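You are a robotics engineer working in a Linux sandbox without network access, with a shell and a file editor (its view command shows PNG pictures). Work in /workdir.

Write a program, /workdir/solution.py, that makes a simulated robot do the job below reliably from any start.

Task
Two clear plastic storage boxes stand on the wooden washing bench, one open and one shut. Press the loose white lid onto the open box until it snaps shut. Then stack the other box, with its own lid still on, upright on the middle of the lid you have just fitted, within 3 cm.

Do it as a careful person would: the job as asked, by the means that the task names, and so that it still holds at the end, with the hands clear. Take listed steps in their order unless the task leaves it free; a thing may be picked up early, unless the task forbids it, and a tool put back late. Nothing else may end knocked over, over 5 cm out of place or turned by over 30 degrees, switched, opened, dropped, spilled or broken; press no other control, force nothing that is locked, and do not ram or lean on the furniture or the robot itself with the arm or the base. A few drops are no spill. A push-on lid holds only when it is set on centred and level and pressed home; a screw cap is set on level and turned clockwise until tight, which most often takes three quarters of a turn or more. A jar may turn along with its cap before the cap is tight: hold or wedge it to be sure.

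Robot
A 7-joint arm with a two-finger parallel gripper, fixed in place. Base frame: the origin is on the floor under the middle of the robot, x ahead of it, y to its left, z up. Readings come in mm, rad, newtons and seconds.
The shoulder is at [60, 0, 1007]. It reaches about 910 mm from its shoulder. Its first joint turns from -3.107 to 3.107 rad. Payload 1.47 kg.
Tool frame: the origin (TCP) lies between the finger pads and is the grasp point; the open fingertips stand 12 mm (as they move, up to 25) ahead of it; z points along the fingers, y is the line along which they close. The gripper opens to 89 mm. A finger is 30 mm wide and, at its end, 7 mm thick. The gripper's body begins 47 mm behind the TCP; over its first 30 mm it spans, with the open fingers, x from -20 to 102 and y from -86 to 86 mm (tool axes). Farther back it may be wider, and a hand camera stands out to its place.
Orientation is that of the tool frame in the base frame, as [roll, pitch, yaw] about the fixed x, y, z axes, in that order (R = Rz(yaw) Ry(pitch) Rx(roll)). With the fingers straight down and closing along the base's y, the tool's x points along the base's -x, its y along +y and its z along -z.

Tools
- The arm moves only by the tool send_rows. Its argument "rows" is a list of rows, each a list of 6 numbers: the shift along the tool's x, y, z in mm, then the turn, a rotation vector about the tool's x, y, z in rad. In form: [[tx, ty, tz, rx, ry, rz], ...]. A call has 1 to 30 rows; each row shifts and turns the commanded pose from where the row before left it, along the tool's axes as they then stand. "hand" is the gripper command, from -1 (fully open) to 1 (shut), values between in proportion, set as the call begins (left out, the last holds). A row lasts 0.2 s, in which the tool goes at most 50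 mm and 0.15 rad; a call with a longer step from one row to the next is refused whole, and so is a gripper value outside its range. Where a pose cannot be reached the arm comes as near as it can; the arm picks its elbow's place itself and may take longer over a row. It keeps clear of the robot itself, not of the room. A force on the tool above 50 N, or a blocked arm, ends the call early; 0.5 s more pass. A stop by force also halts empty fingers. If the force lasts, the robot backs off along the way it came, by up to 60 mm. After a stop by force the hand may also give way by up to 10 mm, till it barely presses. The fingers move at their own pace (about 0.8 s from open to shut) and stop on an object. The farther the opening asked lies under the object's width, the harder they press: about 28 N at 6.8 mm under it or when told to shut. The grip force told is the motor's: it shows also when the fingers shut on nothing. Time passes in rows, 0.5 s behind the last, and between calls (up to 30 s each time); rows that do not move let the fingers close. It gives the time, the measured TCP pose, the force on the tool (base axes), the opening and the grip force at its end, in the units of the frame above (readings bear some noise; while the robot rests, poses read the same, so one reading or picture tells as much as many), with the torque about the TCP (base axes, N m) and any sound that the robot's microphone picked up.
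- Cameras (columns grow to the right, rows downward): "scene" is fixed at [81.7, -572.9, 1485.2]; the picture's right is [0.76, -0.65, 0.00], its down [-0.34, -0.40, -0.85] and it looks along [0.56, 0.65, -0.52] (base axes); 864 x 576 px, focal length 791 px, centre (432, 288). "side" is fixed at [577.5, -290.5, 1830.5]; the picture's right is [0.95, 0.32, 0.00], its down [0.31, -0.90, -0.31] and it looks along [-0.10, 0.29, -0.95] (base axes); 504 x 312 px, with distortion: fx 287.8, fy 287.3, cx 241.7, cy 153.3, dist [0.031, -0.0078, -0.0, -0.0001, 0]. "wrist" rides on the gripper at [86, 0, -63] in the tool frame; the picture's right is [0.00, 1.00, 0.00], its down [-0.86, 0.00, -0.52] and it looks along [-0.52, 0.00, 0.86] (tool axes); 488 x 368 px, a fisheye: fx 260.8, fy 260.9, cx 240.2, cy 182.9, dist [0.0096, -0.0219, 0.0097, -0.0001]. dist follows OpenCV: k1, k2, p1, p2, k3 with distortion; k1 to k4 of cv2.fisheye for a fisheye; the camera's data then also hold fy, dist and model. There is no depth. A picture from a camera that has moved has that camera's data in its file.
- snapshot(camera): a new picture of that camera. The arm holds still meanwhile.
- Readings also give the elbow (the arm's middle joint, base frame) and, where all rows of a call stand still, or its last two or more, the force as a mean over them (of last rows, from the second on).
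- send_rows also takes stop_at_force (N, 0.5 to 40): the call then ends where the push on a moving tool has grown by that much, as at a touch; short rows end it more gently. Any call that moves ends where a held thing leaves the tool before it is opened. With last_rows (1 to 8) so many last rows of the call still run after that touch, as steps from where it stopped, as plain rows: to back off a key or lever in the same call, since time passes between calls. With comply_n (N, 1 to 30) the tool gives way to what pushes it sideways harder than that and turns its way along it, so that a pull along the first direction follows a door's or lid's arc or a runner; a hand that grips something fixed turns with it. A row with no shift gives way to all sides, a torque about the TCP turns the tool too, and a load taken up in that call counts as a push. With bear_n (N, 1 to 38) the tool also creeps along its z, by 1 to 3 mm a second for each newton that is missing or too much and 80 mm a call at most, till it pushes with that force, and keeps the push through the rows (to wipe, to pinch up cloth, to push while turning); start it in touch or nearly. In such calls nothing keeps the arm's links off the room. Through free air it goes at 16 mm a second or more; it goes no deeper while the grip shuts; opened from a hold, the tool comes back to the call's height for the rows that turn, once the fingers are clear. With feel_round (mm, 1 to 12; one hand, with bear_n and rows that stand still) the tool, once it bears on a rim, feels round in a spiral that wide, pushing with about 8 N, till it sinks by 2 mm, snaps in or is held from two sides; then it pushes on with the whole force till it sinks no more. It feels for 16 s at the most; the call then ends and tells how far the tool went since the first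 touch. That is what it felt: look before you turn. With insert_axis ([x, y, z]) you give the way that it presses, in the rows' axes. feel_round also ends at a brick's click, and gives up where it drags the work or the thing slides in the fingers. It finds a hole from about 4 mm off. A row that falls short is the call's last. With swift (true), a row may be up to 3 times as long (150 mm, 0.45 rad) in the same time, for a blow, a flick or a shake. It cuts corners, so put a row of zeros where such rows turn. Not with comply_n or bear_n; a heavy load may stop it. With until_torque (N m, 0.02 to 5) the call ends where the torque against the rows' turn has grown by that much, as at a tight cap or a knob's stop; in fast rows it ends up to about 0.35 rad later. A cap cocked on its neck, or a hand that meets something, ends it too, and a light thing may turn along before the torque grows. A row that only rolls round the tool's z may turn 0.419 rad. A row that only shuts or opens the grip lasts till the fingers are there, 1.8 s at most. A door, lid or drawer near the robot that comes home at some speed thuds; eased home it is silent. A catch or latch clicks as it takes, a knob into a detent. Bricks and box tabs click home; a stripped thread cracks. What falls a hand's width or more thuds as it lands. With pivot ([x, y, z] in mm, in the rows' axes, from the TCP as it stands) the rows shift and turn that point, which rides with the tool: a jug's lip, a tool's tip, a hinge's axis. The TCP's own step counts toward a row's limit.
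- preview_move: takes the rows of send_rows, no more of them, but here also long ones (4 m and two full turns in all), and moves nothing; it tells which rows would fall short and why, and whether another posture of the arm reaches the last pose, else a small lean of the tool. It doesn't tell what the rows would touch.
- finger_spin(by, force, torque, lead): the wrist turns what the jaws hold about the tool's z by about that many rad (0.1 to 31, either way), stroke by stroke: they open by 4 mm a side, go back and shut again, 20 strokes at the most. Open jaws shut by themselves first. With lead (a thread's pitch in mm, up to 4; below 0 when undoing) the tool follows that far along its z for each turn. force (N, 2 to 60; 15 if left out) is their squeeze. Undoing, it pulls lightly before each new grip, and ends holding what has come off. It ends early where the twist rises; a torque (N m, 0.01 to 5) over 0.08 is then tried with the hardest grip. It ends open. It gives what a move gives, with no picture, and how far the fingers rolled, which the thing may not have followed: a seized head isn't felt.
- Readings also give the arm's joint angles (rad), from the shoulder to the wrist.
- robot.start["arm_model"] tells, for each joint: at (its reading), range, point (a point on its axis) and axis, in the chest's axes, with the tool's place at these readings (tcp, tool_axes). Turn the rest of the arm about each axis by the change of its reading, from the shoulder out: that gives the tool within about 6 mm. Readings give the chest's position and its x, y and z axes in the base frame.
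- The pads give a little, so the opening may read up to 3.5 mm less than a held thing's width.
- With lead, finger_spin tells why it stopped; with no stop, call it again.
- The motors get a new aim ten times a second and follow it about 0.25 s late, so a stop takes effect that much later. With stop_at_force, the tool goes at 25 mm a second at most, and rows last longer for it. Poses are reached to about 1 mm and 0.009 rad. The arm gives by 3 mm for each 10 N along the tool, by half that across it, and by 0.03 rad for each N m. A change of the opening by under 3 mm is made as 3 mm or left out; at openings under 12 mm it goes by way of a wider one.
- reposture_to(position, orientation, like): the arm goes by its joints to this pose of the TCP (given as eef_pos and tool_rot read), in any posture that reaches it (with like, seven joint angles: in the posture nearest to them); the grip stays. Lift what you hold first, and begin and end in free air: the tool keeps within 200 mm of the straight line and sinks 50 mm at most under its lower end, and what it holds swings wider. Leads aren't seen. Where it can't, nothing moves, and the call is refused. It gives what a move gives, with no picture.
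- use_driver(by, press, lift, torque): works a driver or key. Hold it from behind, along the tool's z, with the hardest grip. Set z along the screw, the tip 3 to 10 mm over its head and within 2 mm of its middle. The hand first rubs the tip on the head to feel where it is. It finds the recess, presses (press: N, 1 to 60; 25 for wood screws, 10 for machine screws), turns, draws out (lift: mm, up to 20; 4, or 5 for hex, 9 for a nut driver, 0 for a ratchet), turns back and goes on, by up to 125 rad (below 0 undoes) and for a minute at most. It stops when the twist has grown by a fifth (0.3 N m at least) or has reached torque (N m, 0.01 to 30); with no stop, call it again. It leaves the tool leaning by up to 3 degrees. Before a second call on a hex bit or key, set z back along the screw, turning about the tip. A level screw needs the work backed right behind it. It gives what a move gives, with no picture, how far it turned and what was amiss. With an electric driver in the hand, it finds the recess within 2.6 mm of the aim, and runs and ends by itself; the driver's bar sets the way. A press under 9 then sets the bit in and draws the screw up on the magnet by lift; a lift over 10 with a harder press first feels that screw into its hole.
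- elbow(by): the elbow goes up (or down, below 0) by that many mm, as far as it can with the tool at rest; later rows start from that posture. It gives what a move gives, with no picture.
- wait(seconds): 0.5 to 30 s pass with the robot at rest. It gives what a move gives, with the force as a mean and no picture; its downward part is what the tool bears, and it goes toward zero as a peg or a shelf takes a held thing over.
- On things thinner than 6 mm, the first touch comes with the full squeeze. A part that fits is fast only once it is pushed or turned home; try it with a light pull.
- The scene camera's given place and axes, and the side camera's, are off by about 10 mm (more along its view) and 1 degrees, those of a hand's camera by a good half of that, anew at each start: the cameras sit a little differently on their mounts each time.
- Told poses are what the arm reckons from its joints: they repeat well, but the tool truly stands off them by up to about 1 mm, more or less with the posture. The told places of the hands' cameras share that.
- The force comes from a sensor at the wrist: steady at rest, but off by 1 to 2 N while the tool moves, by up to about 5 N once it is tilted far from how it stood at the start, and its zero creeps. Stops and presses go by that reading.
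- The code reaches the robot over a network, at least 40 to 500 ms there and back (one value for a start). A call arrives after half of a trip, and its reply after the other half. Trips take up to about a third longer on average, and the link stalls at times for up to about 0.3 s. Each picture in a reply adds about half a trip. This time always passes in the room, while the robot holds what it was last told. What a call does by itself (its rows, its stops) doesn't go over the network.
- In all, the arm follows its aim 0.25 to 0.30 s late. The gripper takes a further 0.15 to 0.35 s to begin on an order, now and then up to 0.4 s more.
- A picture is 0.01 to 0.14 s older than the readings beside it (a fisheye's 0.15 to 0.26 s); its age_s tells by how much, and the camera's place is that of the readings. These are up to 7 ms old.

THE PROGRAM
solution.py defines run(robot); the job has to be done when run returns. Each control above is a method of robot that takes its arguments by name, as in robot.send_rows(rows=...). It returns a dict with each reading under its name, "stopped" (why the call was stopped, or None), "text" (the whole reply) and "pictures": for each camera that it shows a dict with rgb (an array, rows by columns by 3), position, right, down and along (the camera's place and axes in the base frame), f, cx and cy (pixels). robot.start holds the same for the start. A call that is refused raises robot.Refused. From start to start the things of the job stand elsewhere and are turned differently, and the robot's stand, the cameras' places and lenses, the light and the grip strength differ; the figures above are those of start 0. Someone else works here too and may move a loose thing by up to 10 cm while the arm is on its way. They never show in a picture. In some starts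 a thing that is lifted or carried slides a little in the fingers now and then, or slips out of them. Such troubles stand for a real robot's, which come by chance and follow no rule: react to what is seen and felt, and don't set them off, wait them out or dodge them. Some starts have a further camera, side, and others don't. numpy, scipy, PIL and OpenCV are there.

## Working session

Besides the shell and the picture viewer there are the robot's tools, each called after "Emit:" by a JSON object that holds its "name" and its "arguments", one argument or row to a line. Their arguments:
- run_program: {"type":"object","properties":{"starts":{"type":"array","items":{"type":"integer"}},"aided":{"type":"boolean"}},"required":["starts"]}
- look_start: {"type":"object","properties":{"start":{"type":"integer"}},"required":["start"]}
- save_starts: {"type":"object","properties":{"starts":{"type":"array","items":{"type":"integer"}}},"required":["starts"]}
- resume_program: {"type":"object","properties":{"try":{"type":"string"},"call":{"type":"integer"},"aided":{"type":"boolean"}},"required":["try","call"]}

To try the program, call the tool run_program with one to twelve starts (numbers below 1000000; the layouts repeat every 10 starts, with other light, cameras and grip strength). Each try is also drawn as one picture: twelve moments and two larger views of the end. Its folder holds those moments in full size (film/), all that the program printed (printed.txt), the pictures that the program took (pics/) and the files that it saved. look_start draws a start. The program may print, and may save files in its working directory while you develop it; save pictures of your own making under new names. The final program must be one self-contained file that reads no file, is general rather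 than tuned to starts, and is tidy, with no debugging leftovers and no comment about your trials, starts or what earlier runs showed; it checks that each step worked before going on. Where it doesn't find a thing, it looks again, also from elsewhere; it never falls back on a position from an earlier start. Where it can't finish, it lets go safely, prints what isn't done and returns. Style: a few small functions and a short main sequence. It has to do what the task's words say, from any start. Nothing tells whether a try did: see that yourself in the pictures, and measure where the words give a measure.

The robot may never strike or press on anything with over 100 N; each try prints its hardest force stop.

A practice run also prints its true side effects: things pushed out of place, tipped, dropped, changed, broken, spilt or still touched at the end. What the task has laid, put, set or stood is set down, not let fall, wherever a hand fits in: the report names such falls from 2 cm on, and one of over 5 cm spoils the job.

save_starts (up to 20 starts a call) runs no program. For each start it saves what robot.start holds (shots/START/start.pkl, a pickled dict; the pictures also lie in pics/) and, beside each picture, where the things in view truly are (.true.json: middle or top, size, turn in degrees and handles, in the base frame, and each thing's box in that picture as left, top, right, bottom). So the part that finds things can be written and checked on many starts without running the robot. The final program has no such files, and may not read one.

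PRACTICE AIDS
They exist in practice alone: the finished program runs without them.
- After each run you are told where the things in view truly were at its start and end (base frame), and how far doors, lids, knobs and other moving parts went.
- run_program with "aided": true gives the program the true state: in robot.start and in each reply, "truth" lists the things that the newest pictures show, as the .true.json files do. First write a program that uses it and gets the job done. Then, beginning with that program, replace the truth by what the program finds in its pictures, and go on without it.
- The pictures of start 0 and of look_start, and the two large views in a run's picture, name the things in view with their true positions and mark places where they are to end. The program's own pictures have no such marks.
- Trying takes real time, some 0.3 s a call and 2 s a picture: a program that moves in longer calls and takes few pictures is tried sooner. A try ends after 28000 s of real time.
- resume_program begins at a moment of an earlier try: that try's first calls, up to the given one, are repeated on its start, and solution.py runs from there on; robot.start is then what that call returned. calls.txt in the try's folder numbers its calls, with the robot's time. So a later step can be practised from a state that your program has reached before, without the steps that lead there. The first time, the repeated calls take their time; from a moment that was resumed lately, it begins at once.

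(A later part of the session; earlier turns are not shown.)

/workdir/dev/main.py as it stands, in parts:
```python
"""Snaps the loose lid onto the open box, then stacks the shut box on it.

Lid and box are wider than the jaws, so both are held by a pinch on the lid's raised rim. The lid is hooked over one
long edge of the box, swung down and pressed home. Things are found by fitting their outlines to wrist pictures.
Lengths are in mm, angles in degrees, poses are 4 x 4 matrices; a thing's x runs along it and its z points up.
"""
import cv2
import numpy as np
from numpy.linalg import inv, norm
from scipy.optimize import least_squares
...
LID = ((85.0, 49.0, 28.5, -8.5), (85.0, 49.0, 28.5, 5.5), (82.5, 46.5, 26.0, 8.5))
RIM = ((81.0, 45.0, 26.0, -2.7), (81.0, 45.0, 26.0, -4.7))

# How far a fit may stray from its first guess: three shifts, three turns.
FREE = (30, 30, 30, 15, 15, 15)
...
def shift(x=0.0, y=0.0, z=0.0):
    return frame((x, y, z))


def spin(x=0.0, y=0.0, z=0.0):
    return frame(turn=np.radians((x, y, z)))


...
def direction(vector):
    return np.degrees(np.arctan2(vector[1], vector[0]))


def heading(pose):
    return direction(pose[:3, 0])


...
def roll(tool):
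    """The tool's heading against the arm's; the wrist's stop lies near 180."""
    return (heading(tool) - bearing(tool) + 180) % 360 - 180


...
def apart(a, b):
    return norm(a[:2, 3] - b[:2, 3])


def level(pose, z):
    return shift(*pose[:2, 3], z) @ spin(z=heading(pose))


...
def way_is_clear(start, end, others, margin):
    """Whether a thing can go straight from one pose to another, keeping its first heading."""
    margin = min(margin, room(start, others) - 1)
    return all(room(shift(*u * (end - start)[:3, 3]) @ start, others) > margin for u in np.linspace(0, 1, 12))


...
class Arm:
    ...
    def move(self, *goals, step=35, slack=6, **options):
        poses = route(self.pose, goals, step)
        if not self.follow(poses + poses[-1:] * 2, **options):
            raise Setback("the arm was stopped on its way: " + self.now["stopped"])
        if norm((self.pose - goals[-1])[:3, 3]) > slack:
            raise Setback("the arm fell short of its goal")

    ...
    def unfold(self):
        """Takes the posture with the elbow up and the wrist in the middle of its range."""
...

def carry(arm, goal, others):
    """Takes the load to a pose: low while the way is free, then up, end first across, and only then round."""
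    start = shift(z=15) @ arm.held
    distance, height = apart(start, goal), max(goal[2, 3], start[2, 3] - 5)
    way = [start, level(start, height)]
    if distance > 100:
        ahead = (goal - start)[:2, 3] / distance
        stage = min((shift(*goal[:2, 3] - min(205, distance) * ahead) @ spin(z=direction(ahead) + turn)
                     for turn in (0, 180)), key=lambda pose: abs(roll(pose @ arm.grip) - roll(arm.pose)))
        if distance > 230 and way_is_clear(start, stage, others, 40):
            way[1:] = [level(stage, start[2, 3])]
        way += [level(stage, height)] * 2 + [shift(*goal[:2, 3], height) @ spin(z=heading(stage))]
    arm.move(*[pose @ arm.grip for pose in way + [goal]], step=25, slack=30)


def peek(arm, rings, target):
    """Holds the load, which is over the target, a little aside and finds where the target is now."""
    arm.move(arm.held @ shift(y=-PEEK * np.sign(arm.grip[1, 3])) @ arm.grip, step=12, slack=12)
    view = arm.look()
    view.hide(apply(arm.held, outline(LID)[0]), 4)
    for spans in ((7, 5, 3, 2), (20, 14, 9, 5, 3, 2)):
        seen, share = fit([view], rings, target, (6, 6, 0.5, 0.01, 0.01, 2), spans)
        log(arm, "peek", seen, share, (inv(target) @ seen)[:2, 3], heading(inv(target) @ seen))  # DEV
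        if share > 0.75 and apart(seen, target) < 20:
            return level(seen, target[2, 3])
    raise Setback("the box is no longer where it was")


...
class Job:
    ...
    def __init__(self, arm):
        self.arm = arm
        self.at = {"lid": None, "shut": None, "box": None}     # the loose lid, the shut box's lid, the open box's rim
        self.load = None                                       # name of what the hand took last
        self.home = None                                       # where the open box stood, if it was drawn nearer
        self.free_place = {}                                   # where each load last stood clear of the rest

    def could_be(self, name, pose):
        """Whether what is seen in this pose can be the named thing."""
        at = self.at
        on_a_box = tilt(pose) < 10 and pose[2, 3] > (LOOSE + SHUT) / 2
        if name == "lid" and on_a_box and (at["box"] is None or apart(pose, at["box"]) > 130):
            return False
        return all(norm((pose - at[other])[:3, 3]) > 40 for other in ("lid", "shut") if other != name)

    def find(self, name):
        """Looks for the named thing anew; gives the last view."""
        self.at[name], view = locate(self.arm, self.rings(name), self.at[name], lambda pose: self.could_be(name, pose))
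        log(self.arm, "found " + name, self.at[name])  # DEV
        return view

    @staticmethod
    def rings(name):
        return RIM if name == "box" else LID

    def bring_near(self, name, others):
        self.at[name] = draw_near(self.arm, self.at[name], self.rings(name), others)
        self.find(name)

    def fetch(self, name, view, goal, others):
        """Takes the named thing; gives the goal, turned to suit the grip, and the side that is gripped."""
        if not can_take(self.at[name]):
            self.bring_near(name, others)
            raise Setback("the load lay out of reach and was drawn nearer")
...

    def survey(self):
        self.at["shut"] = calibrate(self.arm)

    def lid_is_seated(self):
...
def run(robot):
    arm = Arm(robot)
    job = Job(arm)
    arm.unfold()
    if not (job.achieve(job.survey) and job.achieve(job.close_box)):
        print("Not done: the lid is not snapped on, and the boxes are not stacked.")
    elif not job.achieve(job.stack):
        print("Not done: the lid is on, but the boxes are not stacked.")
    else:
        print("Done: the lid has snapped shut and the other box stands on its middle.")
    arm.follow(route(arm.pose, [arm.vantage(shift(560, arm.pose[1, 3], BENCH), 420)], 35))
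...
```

```bash
cd /workdir && cp dev/main.py solution.py; for s in 41 48; do echo == $s; grep -v "^CAL" runs/021_start$s/log.txt | cut -c1-150 | sed 's/  */ /g'; done; grep -h "^GRIP" runs/021_*/log.txt | cut -c5- | tr '\n' ';'
```

```text
== 41
34s found lid [560.2 -29.8 863.5 90. 3.3] l(560,-30,863 y-90 t3)
FAKE lid 122 68
41s found box [626.4 160.2 911.1 42.8 0. ] f(627,160,880 y-137 t0) l(560,-30,863 y-90 t3)
46s *** close_box: the lid is no longer where it was f(627,160,880 y-137 t0) l(560,-30,863 y-90 t3)
59s found lid [560.2 -29.5 863.7 90. 3.2] l(560,-30,863 y-90 t3)
62s found box [626.4 160.4 910.9 42.8 0. ] f(627,160,880 y-137 t0) l(560,-30,863 y-90 t3)
FAKE box 62 80
68s pick [560.1 -29.7 863.5 90.1 3.4] 0.83 l(560,-30,863 y-90 t3)
GRIP -0.0 11.9 21.6 [0.5, 0.3, 1.1] -0.5
SLIP at [632.9 151.3 935.6 68.6 0.5]
78s *** close_box: the load slipped out of the fingers f(645,193,880 y-145 t0) l(627,104,897 y-115 t31)
92s found lid [641.6 102.9 895. 68.6 32.8] f(647,192,880 y-145 t0) l(638,102,897 y-111 t31)
97s pick [638.7 103.1 896.5 68.6 29.8] 0.81 f(647,192,880 y-145 t0) l(638,102,897 y-111 t31)
GRIP -1.0 11.9 22.0 [0.5, 0.4, -0.4] -1.3
111s peek [663.8 231.3 911. 51.9 0. ] 0.0 [0. 0.] -0.0 f(648,193,880 y-145 t0) l(681,217,936 y-128 t1)
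111s peek [666.8 224.4 911. 51.3 0. ] 0.0 [-3.6 -6.7] -0.6 f(648,193,880 y-145 t0) l(681,217,936 y-128 t1)
111s *** close_box: the box is no longer where it was f(648,193,880 y-145 t0) l(681,217,936 y-128 t1)
SET 0.4
133s found lid [560.9 -29.5 863.3 89.5 3. ] l(561,-30,863 y-90 t3)
136s found box [647.1 193.2 911.8 34.8 0. ] f(648,193,880 y-145 t0)
142s pick [560.8 -29.6 863.1 89.6 3.3] 0.83 l(561,-30,863 y-90 t3)
GRIP -0.4 11.9 22.1 [0.7, 0.4, 1.0] -0.9
SLIP at [573.2 1.8 928.7 68.8 0.3]
152s *** close_box: the load slipped out of the fingers f(648,193,880 y-145 t0) l(572,-3,863 y-109 t3)
165s found lid [572. -2.2 863.6 70.8 3.1] l(572,-3,863 y-109 t3)
168s found box [647.1 193.2 911.1 34.7 0. ] f(648,193,880 y-145 t0) l(572,-3,863 y-109 t3)
173s pick [571.9 -2.2 863.5 70.9 3.2] 0.82 l(572,-3,863 y-109 t3)
GRIP 0.1 11.9 22.0 [0.6, 0.3, 1.5] -0.6
187s peek [647.1 193.9 910.9 34.6 0. ] 0.92 [0.3 0.5] -0.12 f(648,193,880 y-145 t0) l(659,175,937 y-145 t1)
194s hooked f(650,189,880 y-145 t0) l(650,189,912 y-145 t2)
200s found lid [650.7 189.8 910.4 34.8 1.3] f(650,189,880 y-145 t0) l(650,189,911 y-145 t0)
PRESS -0.7 15 24 31 snap
218s found lid [651.8 189.8 909.2 34.6 1.1] f(651,189,880 y-145 t0) l(651,189,909 y-145 t0)
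223s found shut [ 560.1 -300.8 908.9 89.9 0.5] f(560,-302,880 y-90 t0) l(560,-302,909 y-90 t0)
FAKE shut 253 45
227s *** stack: the lid is no longer where it was f(560,-302,880 y-90 t0) l(560,-302,909 y-90 t0)
235s found lid [651.4 189.7 909. 34.6 0.9] f(651,189,880 y-145 t0) l(651,189,909 y-145 t0)
FAKE lid 191 35
240s found shut [ 560.1 -300.6 909. 89.9 0.5] f(560,-302,880 y-90 t0) l(560,-302,909 y-90 t0)
245s pick [ 560. -301. 909.5 -90.1 1. ] 0.93 f(560,-302,880 y-90 t0) l(560,-302,909 y-90 t0)
GRIP -0.2 11.9 21.7 [0.1, 0.5, 3.2] -2.0
265s peek [617.3 182. 909.4 53.7 0. ] 0.09 [-0.6 -1.1] 0.73 f(651,189,880 y-145 t0) f(635,171,957 y53 t1) l(651,189,909 y-145 t0) l(635,171,986 y5
265s peek [614.3 186.1 909.4 53.8 0. ] 0.06 [0.9 3.8] 0.83 f(651,189,880 y-145 t0) f(635,171,957 y53 t1) l(651,189,909 y-145 t0) l(635,171,986 y53 
265s *** stack: the box is no longer where it was f(651,189,880 y-145 t0) f(635,171,957 y53 t1) l(651,189,909 y-145 t0) l(635,171,986 y53 t1)
SET 2.3
289s found lid [651.6 189.5 909.1 34.5 1.6] f(651,189,880 y-145 t0) l(651,189,909 y-145 t0)
293s found shut [ 560.5 -298.4 909. 89.9 0.5] f(560,-299,880 y90 t0) l(560,-299,909 y90 t0)
298s pick [ 560.4 -298.8 909.7 -90.1 1.5] 0.93 f(560,-299,880 y90 t0) l(560,-299,909 y90 t0)
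GRIP -0.2 11.9 21.8 [0.1, 1.1, 2.8] -1.2
318s peek [650.4 189.3 909.5 34.8 0. ] 0.94 [-1.1 0.5] 0.24 f(651,189,880 y-145 t0) f(664,172,956 y-146 t2) l(651,189,909 y-145 t0) l(664,172,985 
SET 2.2
330s found shut [651. 191.7 976.8 44.6 1.9] f(651,189,880 y-145 t0) f(650,191,948 y-135 t0) l(651,189,909 y-145 t0) l(650,191,977 y-135 t0)
== 48
34s found lid [609.1 -80.6 863.6 89.6 3.4] f(590,115,880 y-48 t0) l(610,-80,863 y-90 t3)
FAKE lid 103 88
41s found box [589. 114.8 912.1 131.2 0. ] f(590,115,880 y-48 t0) l(610,-80,863 y-90 t3)
46s *** close_box: the lid is no longer where it was f(590,115,880 y-48 t0) l(610,-80,863 y-90 t3)
59s found lid [608.8 -80.2 863.5 89.6 3.4] f(590,115,880 y-48 t0) l(610,-80,863 y-90 t3)
62s found box [589.2 114.8 912.1 131.1 0. ] f(590,115,880 y-48 t0) l(610,-80,863 y-90 t3)
FAKE box 85 67
67s pick [608.7 -80.5 864. 89.6 3.6] 0.95 f(590,115,880 y-48 t0) l(610,-80,863 y-90 t3)
GRIP 0.4 11.9 27.9 [0.2, 0.0, 1.8] -0.1
81s peek [595.5 181.9 911. 123.2 0. ] 0.0 [0. 0.] 0.0 f(588,135,880 y-39 t0) l(612,195,935 y-56 t1)
81s peek [594.8 167. 911.1 110. 0. ] 0.08 [-12.1 8.8] -13.12 f(588,135,880 y-39 t0) l(612,195,935 y-56 t1)
81s *** close_box: the box is no longer where it was f(588,135,880 y-39 t0) l(612,195,935 y-56 t1)
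SET 0.7
104s found lid [610.5 -79.9 863.4 89.6 3.4] f(588,135,880 y-39 t0) l(612,-80,863 y-90 t3)
113s found box [587.4 135.1 912.3 140.5 0. ] f(588,135,880 y-39 t0) l(612,-80,863 y-90 t3)
119s pick [610.4 -80.3 864.2 89.7 3.7] 0.94 f(588,135,880 y-39 t0) l(612,-80,863 y-90 t3)
GRIP 0.6 11.9 27.4 [-0.4, -0.2, 1.4] 0.3
133s peek [587. 134.7 911. 140.5 0. ] 0.96 [0. 0.6] 0.01 f(588,135,880 y-39 t0) l(602,152,935 y-40 t1)
140s hooked f(591,140,880 y-40 t0) l(591,140,913 y-40 t0)
149s found lid [590.6 139.6 910.4 139.9 0.2] f(591,140,880 y-40 t0) l(591,140,911 y-40 t0)
PRESS -0.7 15 24 31 snap
167s found lid [592.1 139.8 909.1 140. 0.3] f(592,140,880 y-40 t0) l(592,140,909 y-39 t0)
172s found shut [ 582. -319.4 909.1 89.4 0.6] f(583,-320,880 y-90 t0) l(583,-320,909 y-90 t0)
FAKE shut 223 44
176s *** stack: the lid is no longer where it was f(583,-320,880 y-90 t0) l(583,-320,909 y-90 t0)
184s found lid [591.9 140. 909.3 140. 0.4] f(592,140,880 y-40 t0) l(592,140,909 y-39 t0)
FAKE lid 193 34
188s found shut [ 582.4 -319.8 909.1 89.5 0.5] f(583,-320,880 y-90 t0) l(583,-320,909 y-90 t0)
195s pick [ 582.4 -320.1 908.9 89.7 1.1] 0.96 f(583,-320,880 y-90 t0) l(583,-320,909 y-90 t0)
GRIP -1.0 11.9 28.2 [0.7, 0.5, 2.8] -1.7
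212s peek [556.3 134.6 909.4 131.6 0. ] 0.1 [3.1 0.3] -0.09 f(592,140,880 y-40 t0) f(574,148,957 y-48 t1) l(592,140,909 y-39 t0) l(574,148,986 y-48 
212s peek [555.7 140.1 909.5 131.1 0. ] 0.13 [ 7.6 -3. ] -0.6 f(592,140,880 y-40 t0) f(574,148,957 y-48 t1) l(592,140,909 y-39 t0) l(574,148,986 y-4
212s *** stack: the box is no longer where it was f(592,140,880 y-40 t0) f(574,148,957 y-48 t1) l(592,140,909 y-39 t0) l(574,148,986 y-48 t1)
SET 1.9
234s found lid [592.1 139.6 909. 140.1 0.4] f(592,140,880 y-40 t0) l(592,140,909 y-39 t0)
239s found shut [ 582.5 -318.6 909.2 89.1 0.7] f(583,-319,880 y-90 t0) l(583,-319,909 y-90 t0)
246s pick [ 582.2 -319. 909.9 89.3 0.9] 0.92 f(583,-319,880 y-90 t0) l(583,-319,909 y-90 t0)
GRIP 0.3 11.9 28.2 [-0.2, 0.2, 2.8] -0.8
263s peek [592.1 139.7 909.5 139.8 0. ] 1.0 [ 0.1 -0.1] -0.24 f(592,140,880 y-40 t0) f(606,157,958 y-40 t1) l(592,140,909 y-39 t0) l(607,157,987 y-4
SET 1.0
278s found shut [593.6 139.6 977. 149.1 0.6] f(593,140,880 y-40 t0) f(594,139,948 y-30 t0) l(593,140,909 y-39 t0) l(594,139,977 y-30 t0)
 -0.1 12.0 28.1 [-0.2, 0.3, 0.9] -0.5; -0.4 12.0 27.8 [-0.6, 0.0, 1.5] -0.9; 0.1 12.0 27.7 [0.8, -0.6, 2.3] -1.1; 0.0 12.0 27.8 [-0.7, -0.4, 1.5] -0.5; -0.0 11.9 21.6 [0.5, 0.3, 1.1] -0.5; -1.0 11.9 22.0 [0.5, 0.4, -0.4] -1.3; -0.4 11.9 22.1 [0.7, 0.4, 1.0] -0.9; 0.1 11.9 22.0 [0.6, 0.3, 1.5] -0.6; -0.2 11.9 21.7 [0.1, 0.5, 3.2] -2.0; -0.2 11.9 21.8 [0.1, 1.1, 2.8] -1.2; -0.1 12.0 28.2 [0.8, -0.1, 1.3] -1.1; -0.5 12.0 27.6 [0.3, -0.1, 1.1] -0.9; -0.0 12.0 27.9 [0.9, 0.2, 2.7] -1.2; 0.1 12.0 27.9 [1.4, 0.1, 1.9] -0.9; 0.4 11.9 27.9 [0.2, 0.0, 1.8] -0.1; 0.6 11.9 27.4 [-0.4, -0.2, 1.4] 0.3; -1.0 11.9 28.2 [0.7, 0.5, 2.8] -1.7; 0.3 11.9 28.2 [-0.2, 0.2, 2.8] -0.8;
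```

```bash
cd /workdir && python3 - <<'E'
s=open('solution.py').read()
def rep(a,b):
    global s
    assert s.count(a)==1,(s.count(a),a)
    s=s.replace(a,b)
def block(a,b,new):
    global s
    i=s.index(a); j=s.index(b,i); s=s[:i]+new+s[j:]
block('"""Snaps the loose','import cv2','''"""Snaps the loose lid onto the open box, then stacks the shut box on it.

Lid and box are wider than the jaws, so both are held by a pinch on the lid's raised rim. The lid is hooked over one
long edge of the box, swung down and pressed home. An open box that stands too far off is drawn nearer for the work
and pushed back afterwards. Things are found by fitting their outlines to pictures of the wrist camera.

Lengths are in mm, angles in degrees, poses are 4 x 4 matrices; a thing's x runs along it and its z points up.
"""
''')
block('def carry(','def peek(','''def carry(arm, goal, others):
    """Takes the load to a pose: low while it is far off and the way is free, then up, end first across, and round."""
    def twist(pose):
        tool = pose @ arm.grip
        return abs(roll(tool) - roll(arm.pose)) + abs(roll(tool) - roll(goal @ arm.grip)) + 3 * abs(roll(tool)) * (abs(roll(tool)) > 150)

    start = shift(z=15) @ arm.held
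    distance, height = apart(start, goal), max(goal[2, 3], start[2, 3] - 5)
    way = [start, level(start, height)]
    if distance > 100:
        ahead = (goal - start)[:2, 3] / distance
        place = shift(*goal[:2, 3] - min(300, distance) * ahead)
        stage = min((place @ spin(z=direction(ahead) + turn) for turn in (0, 180)), key=twist)
        if distance > 330 and way_is_clear(start, stage, others, 40):
            way[1:] = [level(stage, start[2, 3])]
        way += [level(stage, height)] * 2 + [shift(*goal[:2, 3], height) @ spin(z=heading(stage))]
    arm.move(*[pose @ arm.grip for pose in way + [goal]], step=25, slack=30)


''')
rep('''        tool = pose @ arm.grip
        return abs(roll(tool) - roll(arm.pose)) + abs(roll(tool) - roll(goal @ arm.grip)) + 3 * abs(roll(tool)) * (abs(roll(tool)) > 150)
''','''        angle = roll(pose @ arm.grip)
        return abs(angle - roll(arm.pose)) + abs(angle - roll(goal @ arm.grip)) + 30 * max(0, abs(angle) - 150)
''')
rep('''    @staticmethod
    def rings(name):
        return RIM if name == "box" else LID

''','')
s=s.replace("self.rings(name)","SHAPES[name]")
rep('''RIM = ((81.0, 45.0, 26.0, -2.7), (81.0, 45.0, 26.0, -4.7))
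''','''RIM = ((81.0, 45.0, 26.0, -2.7), (81.0, 45.0, 26.0, -4.7))
SHAPES = {"lid": LID, "shut": LID, "box": RIM}      # the loose lid, the shut box by its lid, the open box by its rim
''')
block('        self.at = {"lid"','    def could_be','''        self.at = dict.fromkeys(SHAPES)
        self.load = None         # name of what the hand took last
        self.free_place = {}     # where each load last stood clear of the rest
        self.home = None         # where the lower box stood, if it had to be drawn nearer

''')
rep('''    def survey(self):
''','''    def survey(self):
        self.arm.unfold()
''')
rep('''    arm.unfold()
    if not (job''','''    if not (job''')
open('solution.py','w').write(s)
E
cp solution.py dev/main.py; sed -n '/^# -* handling/,$p' solution.py | grep -v '# DEV'
```

```text
# ------------------------------------------------------------------ handling

def rim_grip(side):
    """The tool's pose, in a lid's frame, when it pinches the middle of one long rim."""
    return shift(0, 42.5 * side, RECESS + TIP) @ DOWN


def strain(tool):
    """How awkward a tool pose is for the arm."""
    return 10 * max(0, stretch(tool) - REACH + 30) + 30 * max(0, abs(roll(tool)) - 135)


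def can_take(lid):
    return min(stretch(lid @ shift(z=45) @ rim_grip(side)) for side in (-1, 1)) < REACH


def stacking_stretch(thing):
    """How far the arm has to stretch to stack a box on the thing."""
    above = level(thing, SHUT + STOREY + 10)
    return min(stretch(above @ shift(y=-PEEK * side) @ rim_grip(side)) for side in (-1, 1))


def choose_grip(lid, goal, others):
    """Which way round to take the lid and to set it down, and by which rim. Gives lid, goal and side."""
    def cost(choice):
        lid, goal, side = choice
        take, put = lid @ rim_grip(side), goal @ rim_grip(side)
        cramped = take[2, 3] < BOX_TOP + TIP and room(lid @ shift(y=25 * side), others) < min(5, room(lid, others))
        return (strain(take @ shift(z=-45)) + strain(put) + 0.5 * stretch(put) - 4 * take[2, 3] + 300 * cramped
                + 0.6 * abs(roll(put) - roll(take)))

    return min(((lid @ spin(z=a), goal @ spin(z=b), side) for a in (0, 180) for b in (0, 180) for side in (-1, 1)),
               key=cost)


def pinch_leaning(arm, thing, rings, least):
    """Pinches the rim that points at the robot with a corner of the fingertips, leaning as far as the reach asks."""
    walls = [thing @ spin(z=turn) @ shift(y=side * (78 if turn % 180 else 42))
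             for turn in (0, 90, 180, 270) for side in (-1, 1)]
    tools = [wall @ shift(z=RECESS if rings is LID else -20) @ DOWN @ spin(y=lean) @ shift(15, 0, -TIP)
             for lean in range(least, 75, 5) for wall in sorted(walls, key=stretch) if abs(roll(wall)) < 50]
    tool = next((tool for tool in tools if stretch(tool @ shift(z=-55)) < REACH - 5), None)
    if tool is None:
        raise Setback("it is out of reach")
    arm.travel(shift(z=20) @ tool @ shift(z=-35), hand=1 - AJAR / 44.4)
    seen, share = fit([arm.look()], rings, thing, FREE if rings is LID else UPRIGHT)
    if share < 0.6 or apart(seen, thing) > 8:
        raise Setback("it is no longer where it was")
    arm.move(shift(z=25) @ tool, step=10)
    touched = arm.touch(shift(z=-10 * (rings is LID)) @ tool)
    arm.jaws(0)
    if touched != (rings is LID) or arm.now["finger_gap"] < 1:
        raise Setback("the fingers missed the rim")


def draw_near(arm, thing, rings, others):
    """Slides a thing that is out of easy reach to a free place nearer by; gives its new pose."""
    def cost(move):
        cramped = sum(not way_is_clear(thing, move @ thing, others, margin) for margin in (25, 50))
        askew = min(abs(move[:3, 3] @ thing[:3, :2]))
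        return (norm(move[:3, 3]) + 10 * max(0, stacking_stretch(move @ thing) - REACH + 20) + 30 * cramped
                + 10 * max(0, 40 - room(move @ thing, others)) + askew)

    moves = [spin(z=angle) @ shift(way) @ spin(z=-angle) for way in range(30, 300, 15) for angle in range(90, 271, 10)]
    moves = [move for move in moves if (move @ thing)[0, 3] > 540 and way_is_clear(thing, move @ thing, others, 5)]
    if not moves:
        raise Setback("there is no free place within reach")
    move = min(moves, key=cost)
    pinch_leaning(arm, thing, rings, 10)
    raised = shift(z=6) @ arm.pose
    arm.move(raised, move @ raised, move @ shift(z=-5) @ raised, step=12)
    let_go(arm)
    return move @ thing


def push_back(arm, box, home):
    """Pushes a box by its wall, with both fingertips, along that axis which brings it nearest to its home pose.

    Gives the shift that the box should have made."""
    start, way = shift(*box[:2, 3], BENCH + 42) @ spin(z=heading(home)), (home - box)[:2, 3]
    walls = [start @ spin(z=turn) @ shift(-(40 if turn % 180 else 76)) for turn in (0, 90, 180, 270)]
    wall = max((wall for wall in walls if abs(roll(wall)) < 80), key=lambda wall: wall[:2, 0] @ way)
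    length, tool = max(0, wall[:2, 0] @ way), spin(y=-70) @ DOWN @ shift(-15, 0, -TIP)
    arm.travel(wall @ shift(-55, 0, 110) @ tool, hand=0)
    arm.move(wall @ shift(-25) @ tool, step=15)
    arm.follow(route(arm.pose, [wall @ shift(length) @ tool], 5), stop_at_force=8)
    back = shift(*-50 * wall[:3, 0])
    arm.move(back @ arm.pose, shift(z=130) @ back @ arm.pose, step=20)
    return shift(*length * wall[:3, 0])


def pick(arm, lid, side, view):
    """Pinches a lid's rim after a last look from right above it."""
    arm.travel(lid @ shift(z=45) @ rim_grip(side), hand=1 - AJAR / 44.4)
    close = arm.look()
    seen, share = fit([close], LID, lid, FREE)
    if share < 0.65 or apart(seen, lid) > 8:
        raise Setback("the lid is no longer where it was")
    lid, _ = fit([view, close], LID, seen, FREE, (3, 2))
    grip = lid @ rim_grip(side)
    arm.move(grip @ shift(z=-10), step=5, stop_at_force=6)
    arm.touch(grip @ shift(z=4))
    depth = (inv(grip) @ arm.pose)[2, 3]
    arm.jaws(0)
    if not 9 < arm.now["finger_gap"] < 15 or depth < -3:
        raise Setback("the fingers missed the rim")
    arm.grip = shift(x=(inv(lid) @ arm.pose)[0, 3]) @ rim_grip(side)


def carry(arm, goal, others):
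    """Takes the load to a pose: low while it is far off and the way is free, then up, end first across, and round."""
    def twist(pose):
        angle = roll(pose @ arm.grip)
        return abs(angle - roll(arm.pose)) + abs(angle - roll(goal @ arm.grip)) + 30 * max(0, abs(angle) - 150)

    start = shift(z=15) @ arm.held
    distance, height = apart(start, goal), max(goal[2, 3], start[2, 3] - 5)
    way = [start, level(start, height)]
    if distance > 100:
        ahead = (goal - start)[:2, 3] / distance
        place = shift(*goal[:2, 3] - min(300, distance) * ahead)
        stage = min((place @ spin(z=direction(ahead) + turn) for turn in (0, 180)), key=twist)
        if distance > 330 and way_is_clear(start, stage, others, 40):
            way[1:] = [level(stage, start[2, 3])]
        way += [level(stage, height)] * 2 + [shift(*goal[:2, 3], height) @ spin(z=heading(stage))]
    arm.move(*[pose @ arm.grip for pose in way + [goal]], step=25, slack=30)


def peek(arm, rings, target):
    """Holds the load, which is over the target, a little aside and finds where the target is now."""
    arm.move(arm.held @ shift(y=-PEEK * np.sign(arm.grip[1, 3])) @ arm.grip, step=12, slack=12)
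    view = arm.look()
    view.hide(apply(arm.held, outline(LID)[0]), 4)
    for spans in ((7, 5, 3, 2), (20, 14, 9, 5, 3, 2)):
        seen, share = fit([view], rings, target, (6, 6, 0.5, 0.01, 0.01, 2), spans)
        if share > 0.75 and apart(seen, target) < 20:
            return level(seen, target[2, 3])
    raise Setback("the box is no longer where it was")


def let_go(arm):
    arm.jaws(AJAR - 6)
    arm.move(arm.pose @ shift(z=-35), step=15, slack=np.inf)


def set_down(arm, place):
    """Lowers the held thing until it is borne, and lets go."""
    arm.move(shift(z=10) @ place @ arm.grip, step=5, stop_at_force=8)
    if not arm.touch(shift(z=-8) @ place @ arm.grip):
        raise Setback("there is nothing under the load")
    let_go(arm)


def hook_on(arm, box, side):
    """Lowers the lid's gripped edge outside the rim, pushes it home against the box and swings the lid level."""
    def hinged(angle, push, lift):
        edge = box @ shift(0, side * (45 - push), lift)
        return edge @ spin(x=-side * angle) @ shift(0, -side * 45.5, -0.3) @ arm.grip

    arm.move(hinged(14, -15, 22), step=20)
    lower = [hinged(14, -15, lift) for lift in (16, 10, 6, 3, 3)]
    slide = [hinged(14, push, 3) for push in np.linspace(-13, 3, 9)]
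    swing = [hinged(14 * (1 - u), 3 + 2.5 * u, 3 - 1.5 * u) for u in np.linspace(0.1, 1, 10)]
    arm.follow(lower + slide + swing)
    let_go(arm)


def press_home(arm, lid):
    """Presses on the lid with shut fingers, harder and harder, until it snaps; gives True if it did."""
    for along in (0, 45, -45):
        if "snap" in arm.sounds:
            break
        tool = level(lid, SEATED + RECESS + TIP) @ shift(along) @ spin(z=bearing(lid) - heading(lid)) @ DOWN
        arm.travel(shift(z=22) @ tool, hand=1)
        if not arm.touch(shift(z=-5) @ tool):
            raise Setback("the lid is no longer where it was")
        seated = arm.pose[2, 3] < tool[2, 3] + 2
        for force in (15, 24, 31, 38, 38):
            if seated and "snap" not in arm.sounds:
                arm.send([[0] * 6] * 8, bear_n=force)
        arm.move(shift(z=45) @ arm.pose, step=10, slack=np.inf)
        if not seated:
            break
    return "snap" in arm.sounds


# ------------------------------------------------------------------ the job

class Job:
    """The steps of the job, and where each thing was last known to be."""

    def __init__(self, arm):
        self.arm = arm
        self.at = dict.fromkeys(SHAPES)
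        self.load = None         # name of what the hand took last
        self.free_place = {}     # where each load last stood clear of the rest
        self.home = None         # where the lower box stood, if it had to be drawn nearer

    def could_be(self, name, pose):
        """Whether what is seen in this pose can be the named thing."""
        at = self.at
        on_a_box = tilt(pose) < 10 and pose[2, 3] > (LOOSE + SHUT) / 2
        if name == "lid" and on_a_box and (at["box"] is None or apart(pose, at["box"]) > 130):
            return False
        return all(norm((pose - at[other])[:3, 3]) > 40 for other in ("lid", "shut") if other != name)

    def find(self, name):
        """Looks for the named thing anew; gives the last view."""
        self.at[name], view = locate(self.arm, SHAPES[name], self.at[name], lambda pose: self.could_be(name, pose))
        return view

    def bring_near(self, name, others):
        self.at[name] = draw_near(self.arm, self.at[name], SHAPES[name], others)
        self.find(name)

    def fetch(self, name, view, goal, others):
        """Takes the named thing; gives the goal, turned to suit the grip, and the side that is gripped."""
        if not can_take(self.at[name]):
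            self.bring_near(name, others)
            raise Setback("the load lay out of reach and was drawn nearer")
        lid, goal, side = choose_grip(self.at[name], goal, others)
        if room(lid, others) > 30 or name not in self.free_place:
            self.free_place[name] = lid
        pick(self.arm, lid, side, view)
        self.load = name
        return goal, side

    def ready_base(self, name, others):
        """Finds the box that is to be built on and, if it stands too far off for that, draws it nearer."""
        self.find(name)
        if stacking_stretch(self.at[name]) > REACH:
            self.home = self.at[name] if self.home is None else self.home
            self.bring_near(name, others)

    def survey(self):
        self.arm.unfold()
        self.at["shut"] = calibrate(self.arm)

    def lid_is_seated(self):
        return tilt(self.at["lid"]) < 5 and abs(self.at["lid"][2, 3] - SEATED) < 3.5

    def place_lid(self, view):
        arm, at = self.arm, self.at
        if at["box"] is None or room(at["lid"], [at["box"]]) > 15:
            self.ready_base("box", [at["lid"], at["shut"]])
        box, side = self.fetch("lid", view, level(at["box"], BOX_TOP), [at["box"], at["shut"]])
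        arm.sounds = ""
        carry(arm, shift(z=26) @ box, [at["shut"]])
        at["box"] = peek(arm, RIM, box)
        hook_on(arm, at["box"], side)
        at["lid"] = level(at["box"], SEATED)

    def close_box(self):
        view = self.find("lid")
        if not self.lid_is_seated():
            self.place_lid(view)
            view = self.find("lid")
            if not self.lid_is_seated():
                raise Setback("the lid is not seated")
        if not press_home(self.arm, self.at["lid"]):
            self.place_lid(view)
            raise Setback("the lid did not snap and was set on anew")

    def is_stacked(self):
        top, lower = self.at["shut"], self.at["lid"]
        return apart(top, lower) < 16 and tilt(top) < 7 and abs(top[2, 3] - SHUT - STOREY) < 8

    def place_box(self, view):
        arm, at = self.arm, self.at
        lower, _ = self.fetch("shut", view, level(at["lid"], SHUT), [at["lid"]])
        carry(arm, shift(z=STOREY + 10) @ lower, [])
        at["lid"] = peek(arm, LID, lower)
        at["shut"] = shift(z=STOREY) @ at["lid"] @ spin(z=10)
        set_down(arm, at["shut"])
        self.find("shut")

    def put_back(self):
        """Pushes the stack towards the place from which its lower box was drawn."""
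        at, top = self.at, self.at["shut"]
        at["shut"] = push_back(self.arm, at["lid"], self.home) @ top
        self.find("shut")
        at["lid"] = shift(*(at["shut"] - top)[:2, 3]) @ at["lid"]

    def stack(self):
        if room(self.at["shut"], [self.at["lid"]]) > 15:
            self.ready_base("lid", [self.at["shut"]])
        view = self.find("shut")
        if not self.is_stacked():
            self.place_box(view)
        for _ in range(2):
            if self.is_stacked() and self.home is not None and apart(self.at["lid"], self.home) > 30:
                self.put_back()
        if not self.is_stacked():
            raise Setback("the box does not stand on the middle of the lid")

    def recover(self):
        """Sets down what is still held, notes where the load went, and lifts the hand clear."""
        arm = self.arm
        try:
            if arm.grip is not None and arm.now["finger_gap"] >= 6:
                place = min((self.free_place[self.load] @ spin(z=turn) for turn in (0, 180)),
                            key=lambda pose: abs(roll(pose @ arm.grip) - roll(arm.pose)))
                carry(arm, level(place, max(arm.held[2, 3], place[2, 3] + 20)), [])
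                set_down(arm, place)
                self.at[self.load] = place
        except Setback as setback:
            print("While setting down:", setback)
        if arm.grip is not None:
            self.at[self.load] = shift(z=-20) @ arm.held
        arm.jaws(AJAR)
        arm.follow(route(arm.pose, [shift(z=40) @ arm.pose], 20))

    def achieve(self, step):
        """Tries a step again after each setback; gives True once it has worked."""
        patience = PATIENCE
        while patience > 0:
            try:
                step()
                return True
            except Setback as setback:
                print(f"{step.__name__}: {setback}")
                patience -= setback.weight
                self.recover()
        return False


def run(robot):
    arm = Arm(robot)
    job = Job(arm)
    if not (job.achieve(job.survey) and job.achieve(job.close_box)):
        print("Not done: the lid is not snapped on, and the boxes are not stacked.")
    elif not job.achieve(job.stack):
        print("Not done: the lid is on, but the boxes are not stacked.")
    else:
        print("Done: the lid has snapped shut and the other box stands on its middle.")
    arm.follow(route(arm.pose, [arm.vantage(shift(560, arm.pose[1, 3], BENCH), 420)], 35))
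```

```bash
cd /workdir && wc dev/main.py && sed -n 1,330p dev/main.py
```

```text
  862  5368 40192 dev/main.py
"""Snaps the loose lid onto the open box, then stacks the shut box on it.

Lid and box are wider than the jaws, so both are held by a pinch on the lid's raised rim. The lid is hooked over one
long edge of the box, swung down and pressed home. An open box that stands too far off is drawn nearer for the work
and pushed back afterwards. Things are found by fitting their outlines to pictures of the wrist camera.

Lengths are in mm, angles in degrees, poses are 4 x 4 matrices; a thing's x runs along it and its z points up.
"""
import cv2
import numpy as np
from numpy.linalg import inv, norm
from scipy.optimize import least_squares
from scipy.spatial.transform import Rotation

BENCH = 850.0                  # height of the bench top
BOX_TOP = BENCH + 61.0         # rim of a box on the bench
SHUT = BENCH + 59.4            # middle of a lid that is snapped onto such a box
SEATED = SHUT + 1.3            # middle of a lid that sits on the box but is not yet pressed home
LOOSE = BENCH + 13.0           # middle of a lid on the bench
STOREY = 68.0                  # from one lid to the next in the stack
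RECESS = 4.5                   # floor of a lid's recess, over the lid's middle
TIP = 25.0                     # fingertips ahead of the TCP when the jaws are nearly shut
AJAR = 32.0                    # opening of the jaws round a rim
CELL = 3.0                     # grid on which pictures are searched
SHOULDER = np.array([60.0, 0.0, 1007.0])
WRIST = np.array([0.0, 0.0, -277.0])       # in the tool's frame
REACH = 722.0                  # from the shoulder to the wrist, at the most
PEEK = 22.0                    # how far aside a load is held, so that the camera sees what lies below
PATIENCE = 40                  # setbacks that a step may meet

# Outlines: rings of (half length, half width, corner radius, height). A box's frame lies in the plane of its rim.
LID = ((85.0, 49.0, 28.5, -8.5), (85.0, 49.0, 28.5, 5.5), (82.5, 46.5, 26.0, 8.5))
RIM = ((81.0, 45.0, 26.0, -2.7), (81.0, 45.0, 26.0, -4.7))
SHAPES = {"lid": LID, "shut": LID, "box": RIM}      # the loose lid, the shut box by its lid, the open box by its rim

# How far a fit may stray from its first guess: three shifts, three turns.
FREE = (30, 30, 30, 15, 15, 15)
UPRIGHT = (30, 30, 1, 0.01, 0.01, 15)
FLAT = (30, 30, 0.01, 0.01, 0.01, 15)
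MOUNT = (7, 7, 12, 0.8, 0.8, 0.8)

# Places on the bench at which the camera looks when it searches, row by row.
LOOKOUTS = (((560, -280), (560, 0), (560, 280)), ((740, -280), (740, 0), (740, 280)),
            ((520, -140), (520, 140), (580, 450), (580, -450)))


class Setback(Exception):
    """A step did not work; the scene has to be looked at anew."""
    weight = 1


class NotFound(Setback):
    """The whole bench was searched in vain."""
    weight = 10


# ------------------------------------------------------------------ poses

def frame(place=(0, 0, 0), turn=(0, 0, 0)):
    pose = np.eye(4)
    pose[:3, :3], pose[:3, 3] = Rotation.from_rotvec(turn).as_matrix(), place
    return pose


def shift(x=0.0, y=0.0, z=0.0):
    return frame((x, y, z))


def spin(x=0.0, y=0.0, z=0.0):
    return frame(turn=np.radians((x, y, z)))


DOWN = spin(x=180)


def rotvec(pose):
    return Rotation.from_matrix(pose[:3, :3]).as_rotvec()


def apply(pose, points):
    return points @ pose[:3, :3].T + pose[:3, 3]


def direction(vector):
    return np.degrees(np.arctan2(vector[1], vector[0]))


def heading(pose):
    return direction(pose[:3, 0])


def bearing(pose):
    return direction(pose[:3, 3] - SHOULDER)


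def roll(tool):
    """The tool's heading against the arm's; the wrist's stop lies near 180."""
    return (heading(tool) - bearing(tool) + 180) % 360 - 180


def stretch(tool):
    return norm(apply(tool, WRIST) - SHOULDER)


def tilt(pose):
    return np.degrees(np.arccos(min(1.0, pose[2, 2])))


def apart(a, b):
    return norm(a[:2, 3] - b[:2, 3])


def level(pose, z):
    return shift(*pose[:2, 3], z) @ spin(z=heading(pose))


def outline(rings, spacing=5.0):
    """Points [ring, station, xyz] round a rounded rectangle, and the outward normal at each station."""
    a, b, r, _ = rings[0]
    along = np.linspace(-1, 1, int(2 * (a - r) / spacing) + 2)[1:-1]
    across = np.linspace(-1, 1, int(2 * (b - r) / spacing) + 2)[1:-1]
    arc = np.linspace(0, np.pi / 2, int(1.57 * r / spacing) + 2)
    half = ([(1, v, 0) for v in across] + [(1, 1, t) for t in arc]
            + [(-u, 1, np.pi / 2) for u in along] + [(-1, 1, np.pi / 2 + t) for t in arc])
    u, v, t = np.array(half + [(-u, -v, t + np.pi) for u, v, t in half]).T
    points = [np.column_stack([u * (a - r) + r * np.cos(t), v * (b - r) + r * np.sin(t), 0 * t + z])
              for a, b, r, z in rings]
    return np.array(points), np.column_stack([np.cos(t), np.sin(t), 0 * t])


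def beyond(rings, x, y):
    """How far points, given in a thing's frame, lie outside its outline."""
    a, b, r, _ = rings[0]
    return np.hypot(np.maximum(abs(x) - a + r, 0), np.maximum(abs(y) - b + r, 0)) - r


def room(thing, others):
    """The least gap, seen from above, between a lid or box and any of the others."""
    points = apply(thing, outline(LID)[0][0])
    return min((beyond(LID, *apply(inv(level(other, 0)), points).T[:2]).min() for other in others), default=np.inf)


def way_is_clear(start, end, others, margin):
    """Whether a thing can go straight from one pose to another, keeping its first heading."""
    margin = min(margin, room(start, others) - 1)
    return all(room(shift(*u * (end - start)[:3, 3]) @ start, others) > margin for u in np.linspace(0, 1, 12))


# ------------------------------------------------------------------ seeing

def camera_pose(picture):
    pose = shift(*picture["position"])
    axes = np.column_stack([picture[key] for key in ("right", "down", "along")])
    pose[:3, :3] = Rotation.from_matrix(axes).as_matrix()
    return pose


def sample(image, pixels):
    flat = pixels.reshape(len(pixels), -1, 2).astype(np.float32)
    return cv2.remap(image, flat, None, cv2.INTER_LINEAR).reshape(pixels.shape[:-1])


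class View:
    """A picture of the wrist camera. `fix` is the camera's true pose as seen from its told one."""

    def __init__(self, picture, tool, gap, fix):
        self.picture, self.told, self.fix = picture, camera_pose(picture), fix
        self.eye = (self.told @ fix)[:3, 3]
        self.red, _, self.blue = np.float32(picture["rgb"]).transpose(2, 0, 1) + 12
        self.greyness = np.log(self.blue) - 0.7 * np.log(self.red)
        rows, cols = np.indices(self.red.shape)
        self.free = np.uint8(255 * (np.hypot(cols - picture["cx"], rows - picture["cy"]) < 1.02 * picture["f"]))
        fingers = [(TIP, gap / 2 + 7), (-22, gap / 2 + 20), (-47, 75)]
        for part in (fingers[:2], fingers[1:]):
            corners = np.array([(x, side * y, z) for z, y in part for x in (-16, 16) for side in (-1, 1)])
            self.hide(apply(tool, corners), 20 if np.allclose(fix, np.eye(4)) else 5)

    def project(self, points, fix=None):
        pic = self.picture
        p = apply(inv(self.told @ (self.fix if fix is None else fix)), points)
        off = np.hypot(p[..., 0], p[..., 1]) + 1e-9
        angle = np.arctan2(off, p[..., 2])
        bent = angle * (1 + sum(k * np.minimum(angle, 1.3) ** (2 * i + 2) for i, k in enumerate(pic["dist"])))
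        return p[..., :2] * (bent / off)[..., None] * (pic["f"], pic["fy"]) + (pic["cx"], pic["cy"])

    def hide(self, points, margin):
        hull = cv2.convexHull(np.int32(self.project(points).reshape(-1, 2)))
        cv2.fillConvexPoly(self.free, hull, 0)
        cv2.polylines(self.free, [hull], True, 0, 2 * margin)

    def shows(self, pixels):
        return sample(self.free, pixels) == 255

    def grid(self, around, reach):
        """The points of a level grid round a place, and their pixels."""
        x, y = np.meshgrid(*[np.arange(-reach - 100, reach + 100, CELL)] * 2)
        points = around[:3, 3] + np.dstack([x, y, 0 * x])
        return points, self.project(points)


def edges(view, rings, pose, span):
    """Looks for the step from a thing to the bench within `span` pixels of its expected contour.

    Gives the contour's points (thing's frame), the pixels found, their normals, and how many were in view."""
    points, normals = outline(rings)
    pixels = view.project(apply(pose, points))
    tangent = view.project(apply(pose, points[0] + np.cross((0, 0, 1), normals))) - pixels[0]
    tangent /= norm(tangent, axis=1, keepdims=True)
    out = np.column_stack([-tangent[:, 1], tangent[:, 0]])
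    stations = np.arange(len(out))
    outermost = (pixels * out).sum(2).argmax(0), stations
    points, pixels = points[outermost], pixels[outermost]
    steps = np.arange(-span - 1.5, span + 2, 0.5)
    grid = (pixels[:, None, None] + steps[:, None, None] * out[:, None, None]
            + np.arange(-2, 3)[:, None] * tangent[:, None, None])
    profile = sample(np.sqrt(view.blue) / 10 if rings is LID else view.greyness, grid).mean(2)
    drop, steps = profile[:, :-4] - profile[:, 4:], steps[2:-2]
    best = (drop * (1 - 0.3 * (steps / span) ** 2))[:, 1:-1].argmax(1) + 1
    before, peak, after = (drop[stations, best + k] for k in (-1, 0, 1))
    found = steps[best] + np.clip(0.25 * (after - before) / np.maximum(2 * peak - before - after, 1e-6), -0.5, 0.5)
    seen = view.shows(grid).all((1, 2))
    good = seen & (peak > 0.04)
    return points[good], (pixels + found[:, None] * out)[good], out[good], seen.sum()


def solve(views, found, pose, stray, blur):
    """The pose that best explains the edges found; six more entries in `stray` free the camera's fix too.

    Gives the pose, the fix and the share of the visible contour that lies on an edge."""
    scale = np.array(stray) * np.resize([1, 1, 1] + [np.pi / 180] * 3, len(stray))

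    def unpack(x):
        d = x * scale
        return pose @ frame(d[:3], d[3:6]), frame(d[6:9], d[9:]) if len(d) > 6 else None

    def misses(x):
        moved, fix = unpack(x)
        return np.concatenate([((view.project(apply(moved, points), fix) - pixels) * out).sum(1)
                               for view, (points, pixels, out, _) in zip(views, found)])

    def cost(x):
        miss = misses(x) / blur
        return np.r_[blur * np.sign(miss) * np.sqrt(np.log1p(miss * miss)), x]

    x = least_squares(cost, np.zeros(len(scale)), x_scale="jac", max_nfev=15).x
    return (*unpack(x), (abs(misses(x)) < 1).sum() / max(sum(f[3] for f in found), 25 * len(views)))


def fit(views, rings, pose, stray, spans=(9, 5, 3, 2)):
    """Draws a thing's outline onto the edges in the views; gives its pose and the share of the contour that fits."""
    for span in spans:
        pose, _, share = solve(views, [edges(view, rings, pose, span) for view in views], pose, stray, span / 5)
    return pose, share


def outline_guesses(view, rings, around, reach):
    """Yields level poses, at the height of `around`, in which the outline meets many edges."""
    points, pixels = view.grid(around, reach)
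    free = cv2.erode(np.float32(view.shows(pixels)), np.ones((3, 3)))
    slope = np.gradient(cv2.GaussianBlur(sample(view.greyness, pixels), (0, 0), 1.2))
    slope = slope * free / np.maximum(np.hypot(*slope), 0.04)
    u, v = np.meshgrid(*[np.arange(-32, 33) * CELL] * 2)
    yaws, scores = np.arange(0, 180, 5), []
    for c, s in zip(np.cos(np.radians(yaws)), np.sin(np.radians(yaws))):
        inside = np.gradient(np.float32(1 / (1 + np.exp(beyond(rings, c * u + s * v, c * v - s * u) / 1.5))))
        weight = np.hypot(*inside)
        match = sum(cv2.filter2D(image, -1, kernel) for image, kernel in zip(slope, inside))
        scores.append(match / np.maximum(cv2.filter2D(free, -1, weight), 0.75 * weight.sum()))
    score, best = np.max(scores, 0), np.argmax(scores, 0)
    score[norm(points - around[:3, 3], axis=2) > reach] = 0
    for _ in range(8):
        at = np.unravel_index(score.argmax(), score.shape)
        if score[at] > 0.3:
            yield shift(*points[at]) @ spin(z=yaws[best[at]])
        score[norm(points - points[at], axis=2) < 40] = 0


def patch_guesses(view, around, reach):
    """Yields poses in which a lid, level or leaning, would have the size and shape of a bright patch."""
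    points, pixels = view.grid(around, reach)
    tone = sample(view.blue, pixels)
    for threshold in np.geomspace(230, 60, 10):
        mask = cv2.morphologyEx(np.uint8(tone > threshold), cv2.MORPH_OPEN, np.ones((5, 5), np.uint8))
        for contour in cv2.findContours(mask, cv2.RETR_EXTERNAL, cv2.CHAIN_APPROX_SIMPLE)[0]:
            (col, row), sides, angle = cv2.minAreaRect(contour)
            length, width = CELL * max(sides) / (2 * LID[0][0]), CELL * min(sides) / (2 * LID[0][1])
            if min(length, width) < 0.4 or cv2.contourArea(contour) < 0.7 * np.prod(sides):
                continue
            middle = view.eye + (points[int(row), int(col)] - view.eye) / max(length, width)
            lean = np.degrees(np.arccos(min(length / width, width / length)))
            if -30 < middle[2] - BENCH < 190 and apart(shift(*middle), around) < reach:
                for sign in (1, -1):
                    yield (shift(*middle) @ spin(z=angle + 90 * (sides[0] < sides[1]))
                           @ (spin(x=sign * lean) if width < length else spin(y=sign * lean)))


def looks_like(view, rings, pose):
    """Whether the inside of the outline is evenly white (a lid) or evenly and faintly tinted (a clear box)."""
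    def tones(where):
        pixels = view.project(apply(pose, outline(where)[0].reshape(-1, 3)))
        return [np.log(sample(colour, pixels)[view.shows(pixels)]) for colour in (view.blue, view.red)]

    inner, _ = tones(((66, 30, 15, 0), (55, 18, 10, 0), (42, 6, 5, 0)))
    blue, red = tones(((105, 69, 45, 0),))
    if min(len(inner), len(blue)) < 10:
        return False
    wood = np.median(blue[red - blue >= np.median(red - blue)])
    return np.ptp(np.percentile(inner, (15, 85))) < 0.5 and (np.median(inner) - wood > 0.6) == (rings is LID)


def confirm(view, rings, guess):
    """Fits a guess; gives the pose and the share of the contour that fits, which is 0 if it is something else."""
    if rings is RIM:
        pose, share = fit([view], RIM, guess, UPRIGHT, (8, 5, 3, 2))
    elif looks_like(view, LID, guess):
        pose, share = fit([view], LID, guess, FREE, (20, 14, 9, 5, 3, 2))
    else:
        return guess, 0
    eye = apply(inv(pose), view.eye)
    in_view = eye[2] > 0.3 * norm(eye) and view.shows(view.project(apply(pose, outline(rings)[0][0]))).mean() > 0.6
    return pose, share * (in_view and -10 < pose[2, 3] - BENCH < 170 and looks_like(view, rings, pose))


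def detect(view, rings, around, reach):
    """All lids, or all open boxes, that the view shows within `reach` of a place; the nearest first."""
    guesses = list(outline_guesses(view, rings, around, reach))
    if rings is LID:
        guesses = [around, *patch_guesses(view, around, reach), *guesses]
    fits, found = [], []
    for guess in guesses:
```

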